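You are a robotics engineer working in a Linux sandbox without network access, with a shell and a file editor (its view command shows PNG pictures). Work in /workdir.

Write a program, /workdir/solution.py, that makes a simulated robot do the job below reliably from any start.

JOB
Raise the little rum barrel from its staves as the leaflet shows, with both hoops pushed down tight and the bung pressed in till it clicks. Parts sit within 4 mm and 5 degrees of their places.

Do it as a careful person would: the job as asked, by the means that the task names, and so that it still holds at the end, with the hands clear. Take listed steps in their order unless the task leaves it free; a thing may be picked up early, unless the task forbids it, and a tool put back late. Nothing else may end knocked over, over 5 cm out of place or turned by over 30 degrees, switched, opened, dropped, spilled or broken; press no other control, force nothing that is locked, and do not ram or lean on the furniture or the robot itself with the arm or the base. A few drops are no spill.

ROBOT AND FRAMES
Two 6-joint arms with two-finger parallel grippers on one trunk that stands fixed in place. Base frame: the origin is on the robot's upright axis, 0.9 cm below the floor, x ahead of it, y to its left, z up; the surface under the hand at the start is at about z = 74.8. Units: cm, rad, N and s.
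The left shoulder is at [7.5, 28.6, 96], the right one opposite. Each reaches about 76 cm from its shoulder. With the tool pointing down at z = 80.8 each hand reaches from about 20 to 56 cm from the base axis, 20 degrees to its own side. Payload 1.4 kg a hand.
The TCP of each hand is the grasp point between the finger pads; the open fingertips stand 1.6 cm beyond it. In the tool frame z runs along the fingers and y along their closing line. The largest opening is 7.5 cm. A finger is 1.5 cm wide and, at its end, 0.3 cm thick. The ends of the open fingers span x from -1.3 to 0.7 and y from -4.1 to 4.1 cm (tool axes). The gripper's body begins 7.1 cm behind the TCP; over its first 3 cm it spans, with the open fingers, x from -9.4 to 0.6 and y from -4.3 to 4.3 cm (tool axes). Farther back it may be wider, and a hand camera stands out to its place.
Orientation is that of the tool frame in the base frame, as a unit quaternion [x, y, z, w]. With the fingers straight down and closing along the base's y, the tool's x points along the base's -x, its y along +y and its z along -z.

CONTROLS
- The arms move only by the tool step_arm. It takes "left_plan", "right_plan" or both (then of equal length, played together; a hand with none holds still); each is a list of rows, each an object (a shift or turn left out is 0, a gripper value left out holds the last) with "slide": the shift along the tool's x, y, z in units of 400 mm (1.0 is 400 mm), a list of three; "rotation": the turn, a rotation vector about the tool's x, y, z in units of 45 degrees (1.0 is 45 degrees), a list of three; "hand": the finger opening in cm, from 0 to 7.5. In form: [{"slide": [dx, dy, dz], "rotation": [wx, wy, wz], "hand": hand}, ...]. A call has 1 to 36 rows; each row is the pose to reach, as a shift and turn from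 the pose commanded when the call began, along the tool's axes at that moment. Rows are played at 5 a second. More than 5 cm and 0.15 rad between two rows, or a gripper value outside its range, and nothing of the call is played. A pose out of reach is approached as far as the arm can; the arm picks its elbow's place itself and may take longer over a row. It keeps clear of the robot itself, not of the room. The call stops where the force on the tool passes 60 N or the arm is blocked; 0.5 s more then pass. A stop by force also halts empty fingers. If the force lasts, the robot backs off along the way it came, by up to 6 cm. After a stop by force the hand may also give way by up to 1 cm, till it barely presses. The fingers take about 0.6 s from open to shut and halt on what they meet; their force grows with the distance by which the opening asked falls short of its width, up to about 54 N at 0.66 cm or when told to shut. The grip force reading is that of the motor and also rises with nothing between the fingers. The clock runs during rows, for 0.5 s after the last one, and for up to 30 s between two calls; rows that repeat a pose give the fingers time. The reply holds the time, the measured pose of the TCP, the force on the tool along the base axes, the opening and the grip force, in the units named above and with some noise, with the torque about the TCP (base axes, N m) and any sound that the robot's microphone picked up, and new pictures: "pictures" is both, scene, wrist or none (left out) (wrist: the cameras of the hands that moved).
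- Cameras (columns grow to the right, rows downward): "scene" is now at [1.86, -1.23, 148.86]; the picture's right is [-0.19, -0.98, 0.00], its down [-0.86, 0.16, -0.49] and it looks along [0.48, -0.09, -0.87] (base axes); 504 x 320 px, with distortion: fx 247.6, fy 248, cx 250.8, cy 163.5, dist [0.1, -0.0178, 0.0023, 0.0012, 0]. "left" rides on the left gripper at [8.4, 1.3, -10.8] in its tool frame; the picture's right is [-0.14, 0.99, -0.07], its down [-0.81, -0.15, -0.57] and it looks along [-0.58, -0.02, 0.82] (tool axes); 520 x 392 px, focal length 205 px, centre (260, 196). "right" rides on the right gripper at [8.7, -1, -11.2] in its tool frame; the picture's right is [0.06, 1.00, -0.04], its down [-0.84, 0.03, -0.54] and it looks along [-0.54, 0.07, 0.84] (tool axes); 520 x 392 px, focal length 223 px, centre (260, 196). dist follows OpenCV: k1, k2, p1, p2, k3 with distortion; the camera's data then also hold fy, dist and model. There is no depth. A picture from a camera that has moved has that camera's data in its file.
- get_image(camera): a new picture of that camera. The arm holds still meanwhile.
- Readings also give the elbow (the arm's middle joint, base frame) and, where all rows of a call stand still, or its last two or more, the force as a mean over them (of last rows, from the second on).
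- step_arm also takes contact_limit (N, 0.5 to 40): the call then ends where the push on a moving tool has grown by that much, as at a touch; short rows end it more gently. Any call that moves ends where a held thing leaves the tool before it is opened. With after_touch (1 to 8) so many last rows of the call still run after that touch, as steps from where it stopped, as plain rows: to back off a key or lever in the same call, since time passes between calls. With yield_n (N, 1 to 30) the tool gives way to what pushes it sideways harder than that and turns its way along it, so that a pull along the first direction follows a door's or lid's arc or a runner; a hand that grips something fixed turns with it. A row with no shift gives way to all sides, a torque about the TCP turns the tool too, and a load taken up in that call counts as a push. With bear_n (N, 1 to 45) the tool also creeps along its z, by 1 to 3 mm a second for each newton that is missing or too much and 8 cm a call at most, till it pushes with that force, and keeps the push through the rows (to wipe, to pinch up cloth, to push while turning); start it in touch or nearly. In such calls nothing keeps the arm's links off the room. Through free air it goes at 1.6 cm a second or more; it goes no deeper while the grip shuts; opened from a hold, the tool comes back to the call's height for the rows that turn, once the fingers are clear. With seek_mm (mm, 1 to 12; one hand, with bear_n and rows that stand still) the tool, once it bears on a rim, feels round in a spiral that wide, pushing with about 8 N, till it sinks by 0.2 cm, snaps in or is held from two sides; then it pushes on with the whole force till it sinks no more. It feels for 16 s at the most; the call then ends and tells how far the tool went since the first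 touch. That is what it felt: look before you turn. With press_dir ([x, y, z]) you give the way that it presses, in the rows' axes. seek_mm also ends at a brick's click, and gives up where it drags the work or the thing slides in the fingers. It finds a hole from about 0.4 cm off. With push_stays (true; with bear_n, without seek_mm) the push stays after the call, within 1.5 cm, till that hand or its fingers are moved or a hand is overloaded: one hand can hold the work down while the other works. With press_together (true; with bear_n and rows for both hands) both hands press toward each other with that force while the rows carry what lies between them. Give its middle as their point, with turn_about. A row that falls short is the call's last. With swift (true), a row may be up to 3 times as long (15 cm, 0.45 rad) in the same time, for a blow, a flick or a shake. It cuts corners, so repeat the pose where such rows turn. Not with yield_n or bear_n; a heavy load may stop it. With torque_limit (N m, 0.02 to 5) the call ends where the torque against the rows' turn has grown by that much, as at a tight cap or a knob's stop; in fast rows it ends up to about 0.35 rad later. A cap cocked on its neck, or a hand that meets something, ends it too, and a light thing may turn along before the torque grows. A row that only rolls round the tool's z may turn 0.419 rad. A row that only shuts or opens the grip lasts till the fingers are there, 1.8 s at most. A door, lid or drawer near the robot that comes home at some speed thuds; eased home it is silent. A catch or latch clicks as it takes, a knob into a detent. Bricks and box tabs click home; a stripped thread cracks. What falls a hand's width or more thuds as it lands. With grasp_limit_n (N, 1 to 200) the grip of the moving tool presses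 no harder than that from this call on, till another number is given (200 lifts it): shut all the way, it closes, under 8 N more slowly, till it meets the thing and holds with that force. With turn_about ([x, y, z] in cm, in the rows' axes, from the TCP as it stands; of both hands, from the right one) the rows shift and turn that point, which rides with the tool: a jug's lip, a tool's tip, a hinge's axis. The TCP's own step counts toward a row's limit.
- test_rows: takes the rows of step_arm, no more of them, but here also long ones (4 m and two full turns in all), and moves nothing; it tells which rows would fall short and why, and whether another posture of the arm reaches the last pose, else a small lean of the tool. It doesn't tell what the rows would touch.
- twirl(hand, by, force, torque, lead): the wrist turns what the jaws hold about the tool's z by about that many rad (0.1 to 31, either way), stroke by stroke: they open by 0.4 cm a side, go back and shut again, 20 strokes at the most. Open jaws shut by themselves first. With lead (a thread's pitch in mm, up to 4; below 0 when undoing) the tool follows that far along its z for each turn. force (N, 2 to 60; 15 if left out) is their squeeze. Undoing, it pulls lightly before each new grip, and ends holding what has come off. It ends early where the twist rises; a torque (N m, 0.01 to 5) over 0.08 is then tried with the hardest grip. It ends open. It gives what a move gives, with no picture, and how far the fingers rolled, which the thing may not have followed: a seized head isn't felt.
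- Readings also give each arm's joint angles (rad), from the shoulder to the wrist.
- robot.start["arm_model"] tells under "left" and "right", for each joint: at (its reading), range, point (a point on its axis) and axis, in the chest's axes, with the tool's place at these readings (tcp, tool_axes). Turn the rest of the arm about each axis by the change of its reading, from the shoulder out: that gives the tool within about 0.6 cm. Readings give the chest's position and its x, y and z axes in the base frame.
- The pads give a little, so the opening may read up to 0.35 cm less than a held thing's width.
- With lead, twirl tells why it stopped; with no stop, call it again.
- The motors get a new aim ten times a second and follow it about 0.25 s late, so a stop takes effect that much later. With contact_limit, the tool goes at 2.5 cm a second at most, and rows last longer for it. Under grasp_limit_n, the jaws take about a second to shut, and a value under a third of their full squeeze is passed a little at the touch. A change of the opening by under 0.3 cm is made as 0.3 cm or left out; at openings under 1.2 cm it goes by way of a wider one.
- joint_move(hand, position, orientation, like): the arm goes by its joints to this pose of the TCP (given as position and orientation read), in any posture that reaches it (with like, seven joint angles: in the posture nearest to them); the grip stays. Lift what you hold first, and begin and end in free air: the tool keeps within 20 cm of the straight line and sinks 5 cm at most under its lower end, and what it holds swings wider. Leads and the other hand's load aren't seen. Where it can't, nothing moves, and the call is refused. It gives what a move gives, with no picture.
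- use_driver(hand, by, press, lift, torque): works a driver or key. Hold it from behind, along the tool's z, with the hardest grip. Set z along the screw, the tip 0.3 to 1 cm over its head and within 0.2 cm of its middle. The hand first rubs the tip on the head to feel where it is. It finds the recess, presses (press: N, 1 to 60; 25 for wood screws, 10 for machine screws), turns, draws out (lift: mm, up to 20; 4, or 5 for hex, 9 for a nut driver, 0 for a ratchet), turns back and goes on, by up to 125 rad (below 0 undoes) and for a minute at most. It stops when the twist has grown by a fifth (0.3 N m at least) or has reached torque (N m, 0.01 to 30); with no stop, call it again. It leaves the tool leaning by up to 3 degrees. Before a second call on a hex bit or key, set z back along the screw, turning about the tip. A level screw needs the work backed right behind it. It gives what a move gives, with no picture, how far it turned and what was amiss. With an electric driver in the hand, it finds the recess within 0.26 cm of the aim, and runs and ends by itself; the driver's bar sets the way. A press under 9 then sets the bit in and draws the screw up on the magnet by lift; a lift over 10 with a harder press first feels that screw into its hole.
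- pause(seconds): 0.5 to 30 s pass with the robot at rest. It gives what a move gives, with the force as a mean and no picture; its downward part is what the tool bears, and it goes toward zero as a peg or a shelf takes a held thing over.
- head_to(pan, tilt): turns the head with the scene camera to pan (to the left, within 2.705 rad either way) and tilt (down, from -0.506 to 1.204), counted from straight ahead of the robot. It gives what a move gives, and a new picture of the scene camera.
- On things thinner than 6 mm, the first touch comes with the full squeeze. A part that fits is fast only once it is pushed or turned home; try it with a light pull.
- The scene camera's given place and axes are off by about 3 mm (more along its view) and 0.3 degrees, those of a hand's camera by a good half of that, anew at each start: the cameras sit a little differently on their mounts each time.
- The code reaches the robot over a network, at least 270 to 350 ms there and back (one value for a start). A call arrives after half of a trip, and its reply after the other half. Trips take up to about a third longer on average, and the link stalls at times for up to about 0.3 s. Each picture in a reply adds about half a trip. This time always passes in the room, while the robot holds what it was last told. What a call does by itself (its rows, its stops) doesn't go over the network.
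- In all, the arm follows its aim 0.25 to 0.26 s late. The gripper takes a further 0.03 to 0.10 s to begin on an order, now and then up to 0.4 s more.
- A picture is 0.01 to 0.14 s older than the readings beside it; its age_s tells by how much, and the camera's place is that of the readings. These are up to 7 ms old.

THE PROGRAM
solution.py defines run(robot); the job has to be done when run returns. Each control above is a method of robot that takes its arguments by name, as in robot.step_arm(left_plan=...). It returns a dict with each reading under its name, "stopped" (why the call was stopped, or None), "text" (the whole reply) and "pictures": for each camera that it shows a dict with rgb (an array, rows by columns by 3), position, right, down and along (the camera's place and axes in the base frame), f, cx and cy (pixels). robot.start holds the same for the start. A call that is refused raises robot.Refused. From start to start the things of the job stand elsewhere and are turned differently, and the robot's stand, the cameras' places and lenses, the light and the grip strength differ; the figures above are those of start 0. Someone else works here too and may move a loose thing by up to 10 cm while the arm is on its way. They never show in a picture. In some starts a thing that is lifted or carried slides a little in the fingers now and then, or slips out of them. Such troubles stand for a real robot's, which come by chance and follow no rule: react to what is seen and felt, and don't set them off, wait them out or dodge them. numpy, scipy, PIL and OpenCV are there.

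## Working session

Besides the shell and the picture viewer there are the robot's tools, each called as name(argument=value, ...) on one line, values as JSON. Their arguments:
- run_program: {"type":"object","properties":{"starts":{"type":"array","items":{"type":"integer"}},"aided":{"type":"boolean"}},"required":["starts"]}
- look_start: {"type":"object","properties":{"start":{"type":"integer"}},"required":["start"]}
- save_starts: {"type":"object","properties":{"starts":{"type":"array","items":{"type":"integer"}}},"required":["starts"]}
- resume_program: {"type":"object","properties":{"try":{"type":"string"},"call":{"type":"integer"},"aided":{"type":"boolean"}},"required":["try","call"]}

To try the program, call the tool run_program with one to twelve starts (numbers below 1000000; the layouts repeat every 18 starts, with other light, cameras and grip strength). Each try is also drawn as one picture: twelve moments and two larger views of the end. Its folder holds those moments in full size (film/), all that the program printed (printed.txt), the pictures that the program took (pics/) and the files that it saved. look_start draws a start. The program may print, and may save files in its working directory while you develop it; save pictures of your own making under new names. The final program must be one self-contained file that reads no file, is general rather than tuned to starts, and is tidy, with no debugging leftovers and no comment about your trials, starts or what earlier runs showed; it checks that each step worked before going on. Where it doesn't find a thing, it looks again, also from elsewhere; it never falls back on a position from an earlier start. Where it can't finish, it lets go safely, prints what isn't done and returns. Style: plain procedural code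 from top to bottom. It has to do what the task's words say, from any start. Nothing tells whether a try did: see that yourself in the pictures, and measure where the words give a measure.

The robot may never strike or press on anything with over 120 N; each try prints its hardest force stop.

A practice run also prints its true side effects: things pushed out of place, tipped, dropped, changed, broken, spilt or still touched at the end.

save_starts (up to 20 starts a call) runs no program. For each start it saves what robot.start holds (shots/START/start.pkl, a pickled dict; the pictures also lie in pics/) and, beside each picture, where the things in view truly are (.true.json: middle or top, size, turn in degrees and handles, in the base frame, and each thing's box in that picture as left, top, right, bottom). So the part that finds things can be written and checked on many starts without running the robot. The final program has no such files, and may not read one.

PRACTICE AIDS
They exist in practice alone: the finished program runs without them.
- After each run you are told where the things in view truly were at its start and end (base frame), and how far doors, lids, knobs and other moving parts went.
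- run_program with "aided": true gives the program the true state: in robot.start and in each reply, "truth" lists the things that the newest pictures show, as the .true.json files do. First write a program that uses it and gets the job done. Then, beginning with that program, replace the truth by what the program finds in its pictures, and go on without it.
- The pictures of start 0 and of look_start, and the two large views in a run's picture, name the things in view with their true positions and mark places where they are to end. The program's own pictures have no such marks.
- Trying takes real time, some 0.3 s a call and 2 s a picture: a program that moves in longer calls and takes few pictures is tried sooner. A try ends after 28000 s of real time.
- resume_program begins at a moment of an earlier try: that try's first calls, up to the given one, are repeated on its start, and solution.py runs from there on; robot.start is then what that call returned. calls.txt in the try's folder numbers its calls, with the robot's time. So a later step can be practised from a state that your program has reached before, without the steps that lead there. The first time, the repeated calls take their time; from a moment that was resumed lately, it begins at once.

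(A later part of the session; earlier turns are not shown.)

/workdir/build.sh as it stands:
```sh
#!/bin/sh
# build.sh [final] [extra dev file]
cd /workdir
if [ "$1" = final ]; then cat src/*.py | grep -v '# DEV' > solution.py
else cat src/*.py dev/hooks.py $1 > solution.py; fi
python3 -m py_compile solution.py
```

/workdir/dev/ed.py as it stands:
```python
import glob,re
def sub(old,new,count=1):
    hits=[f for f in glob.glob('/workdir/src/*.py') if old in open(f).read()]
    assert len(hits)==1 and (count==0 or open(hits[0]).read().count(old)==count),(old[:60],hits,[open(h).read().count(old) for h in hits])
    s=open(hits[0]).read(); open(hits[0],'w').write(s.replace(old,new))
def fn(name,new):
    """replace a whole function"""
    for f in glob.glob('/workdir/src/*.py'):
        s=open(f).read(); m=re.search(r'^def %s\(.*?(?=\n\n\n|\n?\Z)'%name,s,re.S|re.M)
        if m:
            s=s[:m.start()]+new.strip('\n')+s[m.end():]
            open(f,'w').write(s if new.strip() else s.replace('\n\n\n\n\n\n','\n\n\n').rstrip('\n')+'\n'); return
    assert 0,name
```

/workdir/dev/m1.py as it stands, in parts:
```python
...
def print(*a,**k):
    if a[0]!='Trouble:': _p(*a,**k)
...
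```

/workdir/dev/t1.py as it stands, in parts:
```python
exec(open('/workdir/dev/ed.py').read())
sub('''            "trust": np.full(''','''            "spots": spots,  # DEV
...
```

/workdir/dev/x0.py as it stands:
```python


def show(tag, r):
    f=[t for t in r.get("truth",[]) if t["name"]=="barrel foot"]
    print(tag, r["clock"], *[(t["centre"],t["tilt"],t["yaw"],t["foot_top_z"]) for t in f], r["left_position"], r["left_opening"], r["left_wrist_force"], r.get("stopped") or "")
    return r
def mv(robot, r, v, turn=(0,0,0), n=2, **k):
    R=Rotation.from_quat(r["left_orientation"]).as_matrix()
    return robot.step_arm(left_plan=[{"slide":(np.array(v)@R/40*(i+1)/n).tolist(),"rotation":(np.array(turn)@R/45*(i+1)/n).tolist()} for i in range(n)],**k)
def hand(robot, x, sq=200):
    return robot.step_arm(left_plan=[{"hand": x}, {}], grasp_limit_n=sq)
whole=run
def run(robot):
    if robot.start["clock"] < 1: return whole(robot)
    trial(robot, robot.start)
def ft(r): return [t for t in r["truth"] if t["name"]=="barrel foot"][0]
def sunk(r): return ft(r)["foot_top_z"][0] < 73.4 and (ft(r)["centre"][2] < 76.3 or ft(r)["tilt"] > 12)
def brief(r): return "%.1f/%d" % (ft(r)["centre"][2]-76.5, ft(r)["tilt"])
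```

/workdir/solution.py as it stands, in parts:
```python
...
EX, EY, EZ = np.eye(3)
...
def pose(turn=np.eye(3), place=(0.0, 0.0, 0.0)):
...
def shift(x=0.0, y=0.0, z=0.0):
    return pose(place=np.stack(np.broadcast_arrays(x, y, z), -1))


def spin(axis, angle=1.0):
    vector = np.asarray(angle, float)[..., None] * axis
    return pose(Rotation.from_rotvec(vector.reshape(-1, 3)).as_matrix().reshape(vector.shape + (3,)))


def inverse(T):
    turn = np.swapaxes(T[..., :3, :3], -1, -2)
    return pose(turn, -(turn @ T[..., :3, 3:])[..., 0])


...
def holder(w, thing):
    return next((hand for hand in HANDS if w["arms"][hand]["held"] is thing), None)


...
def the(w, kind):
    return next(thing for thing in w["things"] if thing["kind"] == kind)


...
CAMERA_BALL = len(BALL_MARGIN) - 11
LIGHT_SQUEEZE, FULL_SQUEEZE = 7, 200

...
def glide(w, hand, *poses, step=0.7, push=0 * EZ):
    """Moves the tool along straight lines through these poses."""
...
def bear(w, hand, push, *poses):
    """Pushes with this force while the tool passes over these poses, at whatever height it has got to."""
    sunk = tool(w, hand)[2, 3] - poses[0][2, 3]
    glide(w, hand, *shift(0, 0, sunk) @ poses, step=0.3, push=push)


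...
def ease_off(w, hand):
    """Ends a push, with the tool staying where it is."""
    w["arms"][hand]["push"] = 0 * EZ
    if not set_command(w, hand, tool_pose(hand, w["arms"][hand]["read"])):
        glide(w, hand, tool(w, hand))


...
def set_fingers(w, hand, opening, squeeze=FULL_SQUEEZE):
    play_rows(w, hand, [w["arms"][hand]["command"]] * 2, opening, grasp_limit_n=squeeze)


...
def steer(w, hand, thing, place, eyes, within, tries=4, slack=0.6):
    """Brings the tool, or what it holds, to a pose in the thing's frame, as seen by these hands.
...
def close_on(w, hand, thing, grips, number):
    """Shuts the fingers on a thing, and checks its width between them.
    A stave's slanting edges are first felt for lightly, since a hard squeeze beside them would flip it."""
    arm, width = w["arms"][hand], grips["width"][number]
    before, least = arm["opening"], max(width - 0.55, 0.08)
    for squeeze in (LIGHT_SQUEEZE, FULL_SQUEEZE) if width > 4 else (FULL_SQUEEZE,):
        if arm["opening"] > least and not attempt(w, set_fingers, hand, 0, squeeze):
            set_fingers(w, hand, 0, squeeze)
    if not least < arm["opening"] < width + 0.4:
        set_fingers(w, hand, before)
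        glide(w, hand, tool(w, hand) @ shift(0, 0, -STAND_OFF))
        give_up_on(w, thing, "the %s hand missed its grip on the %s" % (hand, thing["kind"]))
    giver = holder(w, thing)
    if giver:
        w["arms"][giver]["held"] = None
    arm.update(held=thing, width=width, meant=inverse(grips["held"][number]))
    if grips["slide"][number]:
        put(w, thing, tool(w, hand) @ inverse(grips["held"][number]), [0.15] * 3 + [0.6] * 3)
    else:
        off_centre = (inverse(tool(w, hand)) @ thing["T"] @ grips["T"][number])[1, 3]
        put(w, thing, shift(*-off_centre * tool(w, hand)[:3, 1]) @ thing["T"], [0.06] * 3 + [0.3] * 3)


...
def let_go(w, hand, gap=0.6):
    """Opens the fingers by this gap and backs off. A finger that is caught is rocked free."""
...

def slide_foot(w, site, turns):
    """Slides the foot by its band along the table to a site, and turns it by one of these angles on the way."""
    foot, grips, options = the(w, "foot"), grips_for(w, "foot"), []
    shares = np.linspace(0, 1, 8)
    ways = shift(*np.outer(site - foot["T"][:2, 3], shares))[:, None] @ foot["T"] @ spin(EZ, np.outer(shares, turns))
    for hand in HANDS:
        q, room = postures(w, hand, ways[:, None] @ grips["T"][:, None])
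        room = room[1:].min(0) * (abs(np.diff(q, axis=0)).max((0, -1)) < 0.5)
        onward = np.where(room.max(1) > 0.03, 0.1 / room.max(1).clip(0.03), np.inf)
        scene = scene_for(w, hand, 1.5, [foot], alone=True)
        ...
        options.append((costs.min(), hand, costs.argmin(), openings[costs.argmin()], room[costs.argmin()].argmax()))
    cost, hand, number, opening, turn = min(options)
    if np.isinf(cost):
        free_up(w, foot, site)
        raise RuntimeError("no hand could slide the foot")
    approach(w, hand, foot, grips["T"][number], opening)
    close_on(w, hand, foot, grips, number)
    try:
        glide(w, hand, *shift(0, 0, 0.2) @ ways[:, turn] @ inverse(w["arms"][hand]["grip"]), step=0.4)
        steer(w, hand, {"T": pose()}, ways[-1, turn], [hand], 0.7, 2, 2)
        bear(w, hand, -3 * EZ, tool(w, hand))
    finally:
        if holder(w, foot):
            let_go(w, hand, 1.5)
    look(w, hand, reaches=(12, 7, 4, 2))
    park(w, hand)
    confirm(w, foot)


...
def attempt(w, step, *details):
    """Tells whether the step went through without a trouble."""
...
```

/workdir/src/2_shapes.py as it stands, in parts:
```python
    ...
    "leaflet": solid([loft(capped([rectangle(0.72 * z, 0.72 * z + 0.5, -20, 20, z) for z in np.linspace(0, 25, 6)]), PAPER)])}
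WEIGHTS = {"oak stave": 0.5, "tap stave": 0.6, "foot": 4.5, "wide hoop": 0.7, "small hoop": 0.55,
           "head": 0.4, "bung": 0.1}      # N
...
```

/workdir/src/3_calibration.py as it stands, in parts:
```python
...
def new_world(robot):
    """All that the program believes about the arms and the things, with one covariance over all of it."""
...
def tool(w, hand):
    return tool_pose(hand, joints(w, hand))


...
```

resume_program(try="059_start179", call=377, aided=true)

```text
start 179: the program ran to its end; ended at 860 s after 39 calls; force stops 0; side effects: none; picture: runs/064_start179/film.png
truly, at the start (base frame, cm): barrel foot middle [52.3, -7.1, 76.5], turned 5.0 degrees; tap stave middle [33.4, 23.1, 76.8], turned 57.0 degrees; oak stave middle [63.5, 10.7, 75.0], turned -159.0 degrees; oak stave middle [50.8, 22.3, 75.0], turned 92.0 degrees; oak stave middle [52.4, 14.2, 83.1], turned -82.0 degrees; oak stave middle [30.6, -16.8, 75.6], turned 157.0 degrees; oak stave middle [43.7, -21.4, 83.1], turned -94.0 degrees; oak stave middle [32.2, -42.4, 75.0], turned 40.0 degrees; oak stave middle [57.8, -16.8, 77.1], turned -68.0 degrees; wide hoop middle [52.6, 35.1, 74.6], turned -71.0 degrees; small hoop middle [57.7, -35.9, 74.5], turned 15.0 degrees; barrel head middle [33.8, -10.0, 75.0], turned 171.0 degrees; barrel bung middle [31.5, -26.8, 75.2], turned -40.0 degrees; stave block middle [44.3, 13.1, 75.4], turned -82.0 degrees; stave block middle [47.4, -21.7, 75.4], turned -94.0 degrees; bung block middle [36.6, -34.4, 74.9], turned -102.0 degrees
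truly, at the end (base frame, cm): barrel foot middle [36.6, -0.6, 75.1], turned -6.0 degrees; tap stave middle [33.4, 23.1, 76.8], turned 57.0 degrees; oak stave middle [63.5, 10.7, 75.0], turned -159.0 degrees; oak stave middle [50.8, 22.3, 75.0], turned 92.0 degrees; oak stave middle [52.4, 14.2, 83.1], turned -83.0 degrees; oak stave middle [43.6, -21.5, 83.1], turned -94.0 degrees; oak stave middle [32.2, -42.4, 75.0], turned 40.0 degrees; oak stave middle [51.1, -47.1, 74.9], turned -97.0 degrees; wide hoop middle [52.6, 35.1, 74.6], turned -71.0 degrees; small hoop middle [57.7, -35.9, 74.5], turned 15.0 degrees; barrel head middle [39.1, 31.1, 75.0], turned -68.0 degrees; barrel bung middle [31.5, -26.8, 75.2], turned -40.0 degrees; stave block middle [44.3, 13.2, 75.4], turned -82.0 degrees; stave block middle [47.4, -21.7, 75.4], turned -94.0 degrees; bung block middle [36.6, -34.4, 74.9], turned -102.0 degrees; leaflet middle [80.5, -2.9, 86.3], turned -88.0 degrees
0 0.2/2 0.0/0 -26.0 | 1 0.0/0>0.0/0 0.0/0 -26.0 | 2 0.0/0 0.0/0 -26.0 | 3 0.0/0>0.0/0 0.0/0 -26.0 | 4 0.0/0 0.0/0 -26.0 | 5 0.0/0>0.0/0 0.0/0 -26.0 | 6 0.0/0 0.0/0 -26.0 | SUNK 7 0.8/7>0.6/5 859.0 ([36.5, -1.4, 75.9], 0, -6.0, [73.1, 78.6]) [40.47, 3.31, 81.39] 1.81 [-1.6, 0.3, -0.9] 
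then 860.3 ([36.6, -0.6, 75.1], 15, -6.0, [70.1, 80.1]) [40.57, 3.24, 81.49] 1.81 [0.4, -0.3, -1.0]
```

```bash
cd /workdir; cat > /tmp/e1.py <<'E'
exec(open('/workdir/dev/ed.py').read())
sub('''        glide(w, hand, *shift(0, 0, 0.2) @ ways[:, turn] @ inverse(w["arms"][hand]["grip"]), step=0.4)
        steer(w, hand, {"T": pose()}, ways[-1, turn], [hand], 0.7, 2, 2)
        bear(w, hand, -3 * EZ, tool(w, hand))
    finally:
        if holder(w, foot):
            let_go(w, hand, 1.5)
''','''        glide(w, hand, *ways[:, turn] @ inverse(w["arms"][hand]["grip"]), step=0.4, push=-EZ)
        steer(w, hand, {"T": pose()}, ways[-1, turn], [hand], 0.7, 2, 2)
    finally:
        if holder(w, foot):
            attempt(w, press_flat, hand)
            let_go(w, hand, 1.5)
''')
sub('''def slide_foot(w, site, turns):
''','''def press_flat(w, hand):
    """Presses the held foot flat on the table and slackens the grip by degrees, so that it can't drop when let go."""
    bear(w, hand, -8 * EZ, tool(w, hand))
    set_fingers(w, hand, 0, 20)
    ease_off(w, hand)
    for squeeze in (8, 3):
        set_fingers(w, hand, 0, squeeze)


def slide_foot(w, site, turns):
''')
sub('"foot": 4.5,','"foot": 0,')
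E
python /tmp/e1.py; grep -n -A1 '^WEIGHTS' src/2_shapes.py; grep -n 'WEIGHTS' src/*.py; sed -n 28,60p src/3_calibration.py; ./build.sh final; cat > /tmp/x1.py <<'E'
def trial(robot, r):
    w=new_world(robot); L={"r":r}; nr=note_readings
    def note(w,rep):
        nr(w,rep)
        if "left_position" in rep: L["r"]=rep
    globals()["note_readings"]=note
    def b(): f=ft(L["r"]); return "%.1f/%.1f"%(f["centre"][2]-76.5,f["foot_top_z"][1]-f["foot_top_z"][0]-5.5)
    h="left"; arm=w["arms"][h]; foot=the(w,"foot"); w["table"]=73.7
    def hold():
        f=ft(L["r"]); foot["T"]=shift(*np.array(f["centre"])+[0,0.5,-2.8]); arm.update(held=foot,width=0.3,grip=inverse(tool(w,h))@foot["T"])
    hold(); ease_off(w,h); T0=tool(w,h)
    for k in range(16):
        a=b(); bear(w,h,-8*EZ,tool(w,h)); a+=" P"+b(); set_fingers(w,h,0,20); ease_off(w,h); a+=" E"+b()
        for s in (8,3): set_fingers(w,h,0,s)
        a+=" S"+b()+" o%.2f"%arm["opening"]; set_fingers(w,h,1.8)
        if sunk(L["r"]): show("SUNK %d %s"%(k,a),L["r"]); return
        print(k,a,"z%.1f"%tool(w,h)[2,3],ft(L["r"])["centre"][:2],ft(L["r"])["yaw"])
        set_fingers(w,h,0); hold(); s=np.linspace(0,1,8); sg=1-2*(k%2)
        ways=shift(7*sg*s,0,(k>7)*(k%3)*0.5*s)@foot["T"]@spin(EZ,0.4*sg*s)@spin(w["dice"].normal(0,0.04,3))
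        glide(w,h,*ways@inverse(arm["grip"]),step=0.4,push=-EZ*(1 if k<8 else -3))
        glide(w,h,ways[-1]@inverse(arm["grip"]))
    set_fingers(w,h,1.8)
E
cat dev/x0.py /tmp/x1.py >> solution.py
```

```text
120:WEIGHTS = {"oak stave": 0.5, "tap stave": 0.6, "foot": 0, "wide hoop": 0.7, "small hoop": 0.55,
121-           "head": 0.4, "bung": 0.1}      # N
src/2_shapes.py:120:WEIGHTS = {"oak stave": 0.5, "tap stave": 0.6, "foot": 0, "wide hoop": 0.7, "small hoop": 0.55,
src/7_moving.py:146:        return (push + WEIGHTS[arm["held"]["kind"]] * EZ) @ jacobian(hand, q, (T @ arm["grip"])[:3, 3])[3:] / STIFFNESS
def read_camera(picture):
    left, _, right = np.linalg.svd(np.c_[picture["right"], picture["down"], picture["along"]])
    return pose(left @ right, picture["position"])


def new_world(robot):
    """All that the program believes about the arms and the things, with one covariance over all of it."""
    things = [{"kind": kind, "T": None, "terms": SIZE_TERM + 1 + 6 * number + np.arange(6), "seat": None, "sought": 0,
               "tries": 0, "ends": 0, "tap": np.zeros(2)} for number, kind in enumerate(KINDS)]
    w = {"robot": robot, "things": things, "size": 1.0, "arms": {}, "grips": {}, "gathered": 0, "clicked": False,
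         "missed": [], "dice": np.random.default_rng(0),
         "doubt": np.diag(np.r_[ERROR_SPREAD, ERROR_SPREAD, 0.008, np.ones(6 * len(things))] ** 2)}
    for hand in HANDS:
        T = read_pose(robot.start, hand)
        w["arms"][hand] = {"command": T, "adrift": True, "read": joints_for(hand, T), "way": np.zeros(6), "held": None,
                           "mount": inverse(T) @ read_camera(robot.start["pictures"][hand]),
                           "errors": USUAL_ERRORS.copy(), "push": np.zeros(3), "trim": np.zeros(3)}
    note_readings(w, robot.start)
    return w


def forget(w, terms, spread, kept=0.0):
    w["doubt"][terms] *= kept
    w["doubt"][:, terms] *= kept
    w["doubt"][terms, terms] += np.square(spread)


def note_readings(w, reply):
    w["clicked"] |= bool(re.search("heard.*(snap|click)", reply["text"]))
    for hand, arm in w["arms"].items():
        if hand + "_opening" in reply:
            q, arm["opening"] = joints_for(hand, read_pose(reply, hand)), max(reply[hand + "_opening"], 0.0)
        elif hand in reply["pictures"]:
```

resume_program(try="059_start179", call=377, aided=true)

```text
start 179: the program crashed; ended at 808 s after 0 calls; force stops 0; side effects: cask foot is still touched; picture: runs/065_start179/film.png
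truly, at the start (base frame, cm): barrel foot middle [52.3, -7.1, 76.5], turned 5.0 degrees; tap stave middle [33.4, 23.1, 76.8], turned 57.0 degrees; oak stave middle [63.5, 10.7, 75.0], turned -159.0 degrees; oak stave middle [50.8, 22.3, 75.0], turned 92.0 degrees; oak stave middle [52.4, 14.2, 83.1], turned -82.0 degrees; oak stave middle [30.6, -16.8, 75.6], turned 157.0 degrees; oak stave middle [43.7, -21.4, 83.1], turned -94.0 degrees; oak stave middle [32.2, -42.4, 75.0], turned 40.0 degrees; oak stave middle [57.8, -16.8, 77.1], turned -68.0 degrees; wide hoop middle [52.6, 35.1, 74.6], turned -71.0 degrees; small hoop middle [57.7, -35.9, 74.5], turned 15.0 degrees; barrel head middle [33.8, -10.0, 75.0], turned 171.0 degrees; barrel bung middle [31.5, -26.8, 75.2], turned -40.0 degrees; stave block middle [44.3, 13.1, 75.4], turned -82.0 degrees; stave block middle [47.4, -21.7, 75.4], turned -94.0 degrees; bung block middle [36.6, -34.4, 74.9], turned -102.0 degrees
truly, at the end (base frame, cm): barrel foot middle [38.4, -3.5, 76.6], turned -26.0 degrees; tap stave middle [33.4, 23.1, 76.8], turned 57.0 degrees; oak stave middle [63.5, 10.7, 75.0], turned -159.0 degrees; oak stave middle [50.8, 22.3, 75.0], turned 92.0 degrees; oak stave middle [52.4, 14.2, 83.1], turned -82.0 degrees; oak stave middle [43.6, -21.5, 83.1], turned -94.0 degrees; oak stave middle [32.2, -42.4, 75.0], turned 40.0 degrees; oak stave middle [51.1, -47.1, 74.9], turned -97.0 degrees; wide hoop middle [52.6, 35.1, 74.6], turned -71.0 degrees; small hoop middle [57.7, -35.9, 74.5], turned 15.0 degrees; barrel head middle [39.1, 31.1, 75.0], turned -68.0 degrees; barrel bung middle [31.5, -26.8, 75.2], turned -40.0 degrees; stave block middle [44.3, 13.1, 75.4], turned -82.0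 degrees; stave block middle [47.4, -21.7, 75.4], turned -94.0 degrees; bung block middle [36.6, -34.4, 74.9], turned -102.0 degrees; leaflet middle [80.5, -2.9, 86.3], turned -88.0 degrees
Traceback (most recent call last):
  File "solution.py", line 2688, in run
    trial(robot, robot.start)
    ~~~~~^^^^^^^^^^^^^^^^^^^^
  File "solution.py", line 2693, in trial
    w=new_world(robot); L={"r":r}; nr=note_readings
  File "solution.py", line 361, in new_world
    "mount": inverse(T) @ read_camera(robot.start["pictures"][hand]),
                                      ~~~~~~~~~~~~~~~~~~~~~~~^^^^^^
KeyError: 'left'
```

```bash
cd /workdir && sed -i 's/^    w=new_world(robot); L=/    robot.start["pictures"]={h:robot.get_image(camera=h)["pictures"][h] for h in HANDS[::-1]}\n&/' /tmp/x1.py; ./build.sh final; cat dev/x0.py /tmp/x1.py >> solution.py
```

```text
(no output)
```

resume_program(try="059_start179", call=377, aided=true)

```text
start 179: the program ran to its end; ended at 1083 s after 148 calls; force stops 0; side effects: cask foot is still touched; picture: runs/066_start179/film.png
truly, at the start (base frame, cm): barrel foot middle [52.3, -7.1, 76.5], turned 5.0 degrees; tap stave middle [33.4, 23.1, 76.8], turned 57.0 degrees; oak stave middle [63.5, 10.7, 75.0], turned -159.0 degrees; oak stave middle [50.8, 22.3, 75.0], turned 92.0 degrees; oak stave middle [52.4, 14.2, 83.1], turned -82.0 degrees; oak stave middle [30.6, -16.8, 75.6], turned 157.0 degrees; oak stave middle [43.7, -21.4, 83.1], turned -94.0 degrees; oak stave middle [32.2, -42.4, 75.0], turned 40.0 degrees; oak stave middle [57.8, -16.8, 77.1], turned -68.0 degrees; wide hoop middle [52.6, 35.1, 74.6], turned -71.0 degrees; small hoop middle [57.7, -35.9, 74.5], turned 15.0 degrees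; barrel head middle [33.8, -10.0, 75.0], turned 171.0 degrees; barrel bung middle [31.5, -26.8, 75.2], turned -40.0 degrees; stave block middle [44.3, 13.1, 75.4], turned -82.0 degrees; stave block middle [47.4, -21.7, 75.4], turned -94.0 degrees; bung block middle [36.6, -34.4, 74.9], turned -102.0 degrees
truly, at the end (base frame, cm): barrel foot middle [24.9, -11.3, 76.5], turned -51.0 degrees; oak stave middle [63.5, 10.7, 75.0], turned -159.0 degrees; oak stave middle [50.8, 22.3, 75.0], turned 92.0 degrees; oak stave middle [52.4, 14.2, 83.1], turned -82.0 degrees; oak stave middle [46.0, 46.9, 74.9], turned 94.0 degrees; oak stave middle [43.7, -21.8, 83.1], turned -93.0 degrees; oak stave middle [32.2, -42.4, 75.0], turned 40.0 degrees; oak stave middle [51.1, -47.1, 74.9], turned -97.0 degrees; wide hoop middle [52.6, 35.1, 74.6], turned -71.0 degrees; small hoop middle [57.7, -35.9, 74.5], turned 15.0 degrees; barrel bung middle [31.5, -26.8, 75.2], turned -40.0 degrees; stave block middle [44.3, 13.1, 75.4], turned -82.0 degrees; stave block middle [47.6, -22.0, 75.4], turned -93.0 degrees; bung block middle [36.6, -34.4, 74.9], turned -102.0 degrees
0 0.1/0.4 P0.0/0.0 E0.0/0.0 S0.0/0.0 o0.34 z78.4 [38.5, -3.4] -26.0
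1 0.8/2.6 P0.0/0.0 E0.0/0.0 S0.0/0.0 o0.34 z78.6 [39.6, -5.3] -10.0
2 0.3/1.0 P0.0/0.0 E0.0/0.0 S0.0/0.0 o0.36 z78.6 [36.0, -5.0] -25.0
3 0.0/0.0 P0.0/0.0 E0.0/0.0 S0.0/0.0 o0.36 z78.8 [36.9, -5.7] -15.0
4 0.0/0.2 P0.0/0.0 E0.0/0.0 S0.0/0.0 o0.36 z78.7 [33.9, -6.0] -32.0
5 1.2/3.7 P0.4/1.4 E0.2/0.7 S0.0/0.0 o0.47 z78.7 [34.5, -7.5] -22.0
6 0.4/1.4 P0.1/0.4 E0.0/0.0 S0.0/0.0 o0.34 z78.7 [31.2, -7.7] -42.0
7 0.8/2.7 P0.4/1.3 E0.0/0.2 S0.0/0.0 o0.46 z78.8 [31.8, -9.2] -30.0
8 0.0/1.4 P0.0/1.1 E0.0/1.1 S0.0/1.1 o0.34 z79.1 [28.2, -9.5] -48.0
9 0.0/0.0 P0.0/0.0 E0.0/0.0 S0.0/0.0 o0.34 z79.4 [31.4, -9.0] -33.0
10 0.1/1.9 P0.0/1.3 E0.0/1.1 S0.0/1.1 o0.34 z79.5 [27.6, -9.8] -51.0
11 0.0/0.0 P0.0/0.0 E0.0/0.0 S0.0/0.0 o0.29 z79.5 [30.4, -9.6] -37.0
12 0.2/2.9 P0.1/1.9 E0.0/1.8 S0.0/1.8 o0.30 z80.0 [26.1, -10.0] -54.0
13 0.0/0.0 P0.0/0.0 E0.0/0.0 S0.0/0.0 o0.21 z79.9 [28.1, -10.1] -37.0
14 0.3/5.8 P0.2/4.9 E0.2/4.7 S0.2/4.7 o0.21 z81.0 [24.9, -11.3] -51.0
15 0.0/0.0 P0.0/0.0 E0.0/0.0 S0.0/0.0 o0.00 z80.4 [24.9, -11.3] -51.0
```

```bash
cd /workdir && grep -H 'passed its limit' runs/*/printed.txt | grep -v '^runs/0[0-2]' | sed 's/runs\///; s/\/printed.txt//; s/the force on the tool passed its limit//; s/(the readings are.*measured one//; s/the .* arm was stopped: stopped//' | cut -c1-200 | tail -30; for f in $(grep -l 'TROUBLE.*passed its limit' runs/0[3-6]*/printed.txt | tail -5); do echo $f; grep -B14 -m1 'TROUBLE.*passed its limit' $f | grep 'take\|pass\|shove' | cut -c1-220 | tail -2; done
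```

```text
037_start22:Trouble:  in row 1 (left hand):  at 60 N 
044_start83:Trouble:  in row 13 (right hand):  at 68 N 
046_start102:Trouble:  in row 9 (right hand):  at 60 N 
046_start92:Trouble:  in row 17 (left hand):  at 75 N 
048_start109:Trouble:  in row 1 (left hand):  at 60 N 
049_start127:Trouble:  in row 8 (right hand):  at 60 N 
057_start168:Trouble:  in row 5 (left hand):  at 60 N 
059_start174:Trouble:  in row 36 (left hand):  at 60 N 
059_start181:Trouble:  in row 2 (left hand):  at 110 N 
```

```bash
cd /workdir && cat > /tmp/e1.py <<'E'
exec(open('/workdir/dev/ed.py').read())
sub('step=0.4, push=-EZ)','step=0.4)')
sub('''WEIGHTS = {"oak stave": 0.5, "tap stave": 0.6, "foot": 0, "wide hoop": 0.7, "small hoop": 0.55,
           "head": 0.4, "bung": 0.1}      # N
''','''WEIGHTS = {"oak stave": 0.5, "tap stave": 0.6, "wide hoop": 0.7, "small hoop": 0.55, "head": 0.4, "bung": 0.1,
           "foot": -1.5}      # what the hand bears of each, in N; the foot is held down on the table
''')
sub('LIGHT_SQUEEZE, FULL_SQUEEZE = 7, 200','LIGHT_SQUEEZE, HALF_SQUEEZE, FULL_SQUEEZE = 7, 25, 200')
sub('set_fingers(w, hand, 0, 20)','set_fingers(w, hand, 0, HALF_SQUEEZE)')
sub('''    """Shuts the fingers on a thing, and checks its width between them.
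    A stave's slanting edges are first felt for lightly, since a hard squeeze beside them would flip it."""''',
'''    """Shuts the fingers on a thing, at first with less than their full force, and checks its width between them.
    A stave's slanting edges are felt for most lightly, since a hard squeeze beside them would flip it."""''')
sub('for squeeze in (LIGHT_SQUEEZE, FULL_SQUEEZE) if width > 4 else (FULL_SQUEEZE,):','for squeeze in (LIGHT_SQUEEZE if width > 4 else HALF_SQUEEZE, FULL_SQUEEZE):')
E
python /tmp/e1.py; ./build.sh final; python dev/unused.py; awk 'length>130' solution.py; cp solution.py final067.py; cp -r src src_bak067
```

```text
undefined set()
once ['ij', 'down', 'along', 'position', 'cx', 'cy', 'block', 'rotation', 'meant', 'nearest']
```

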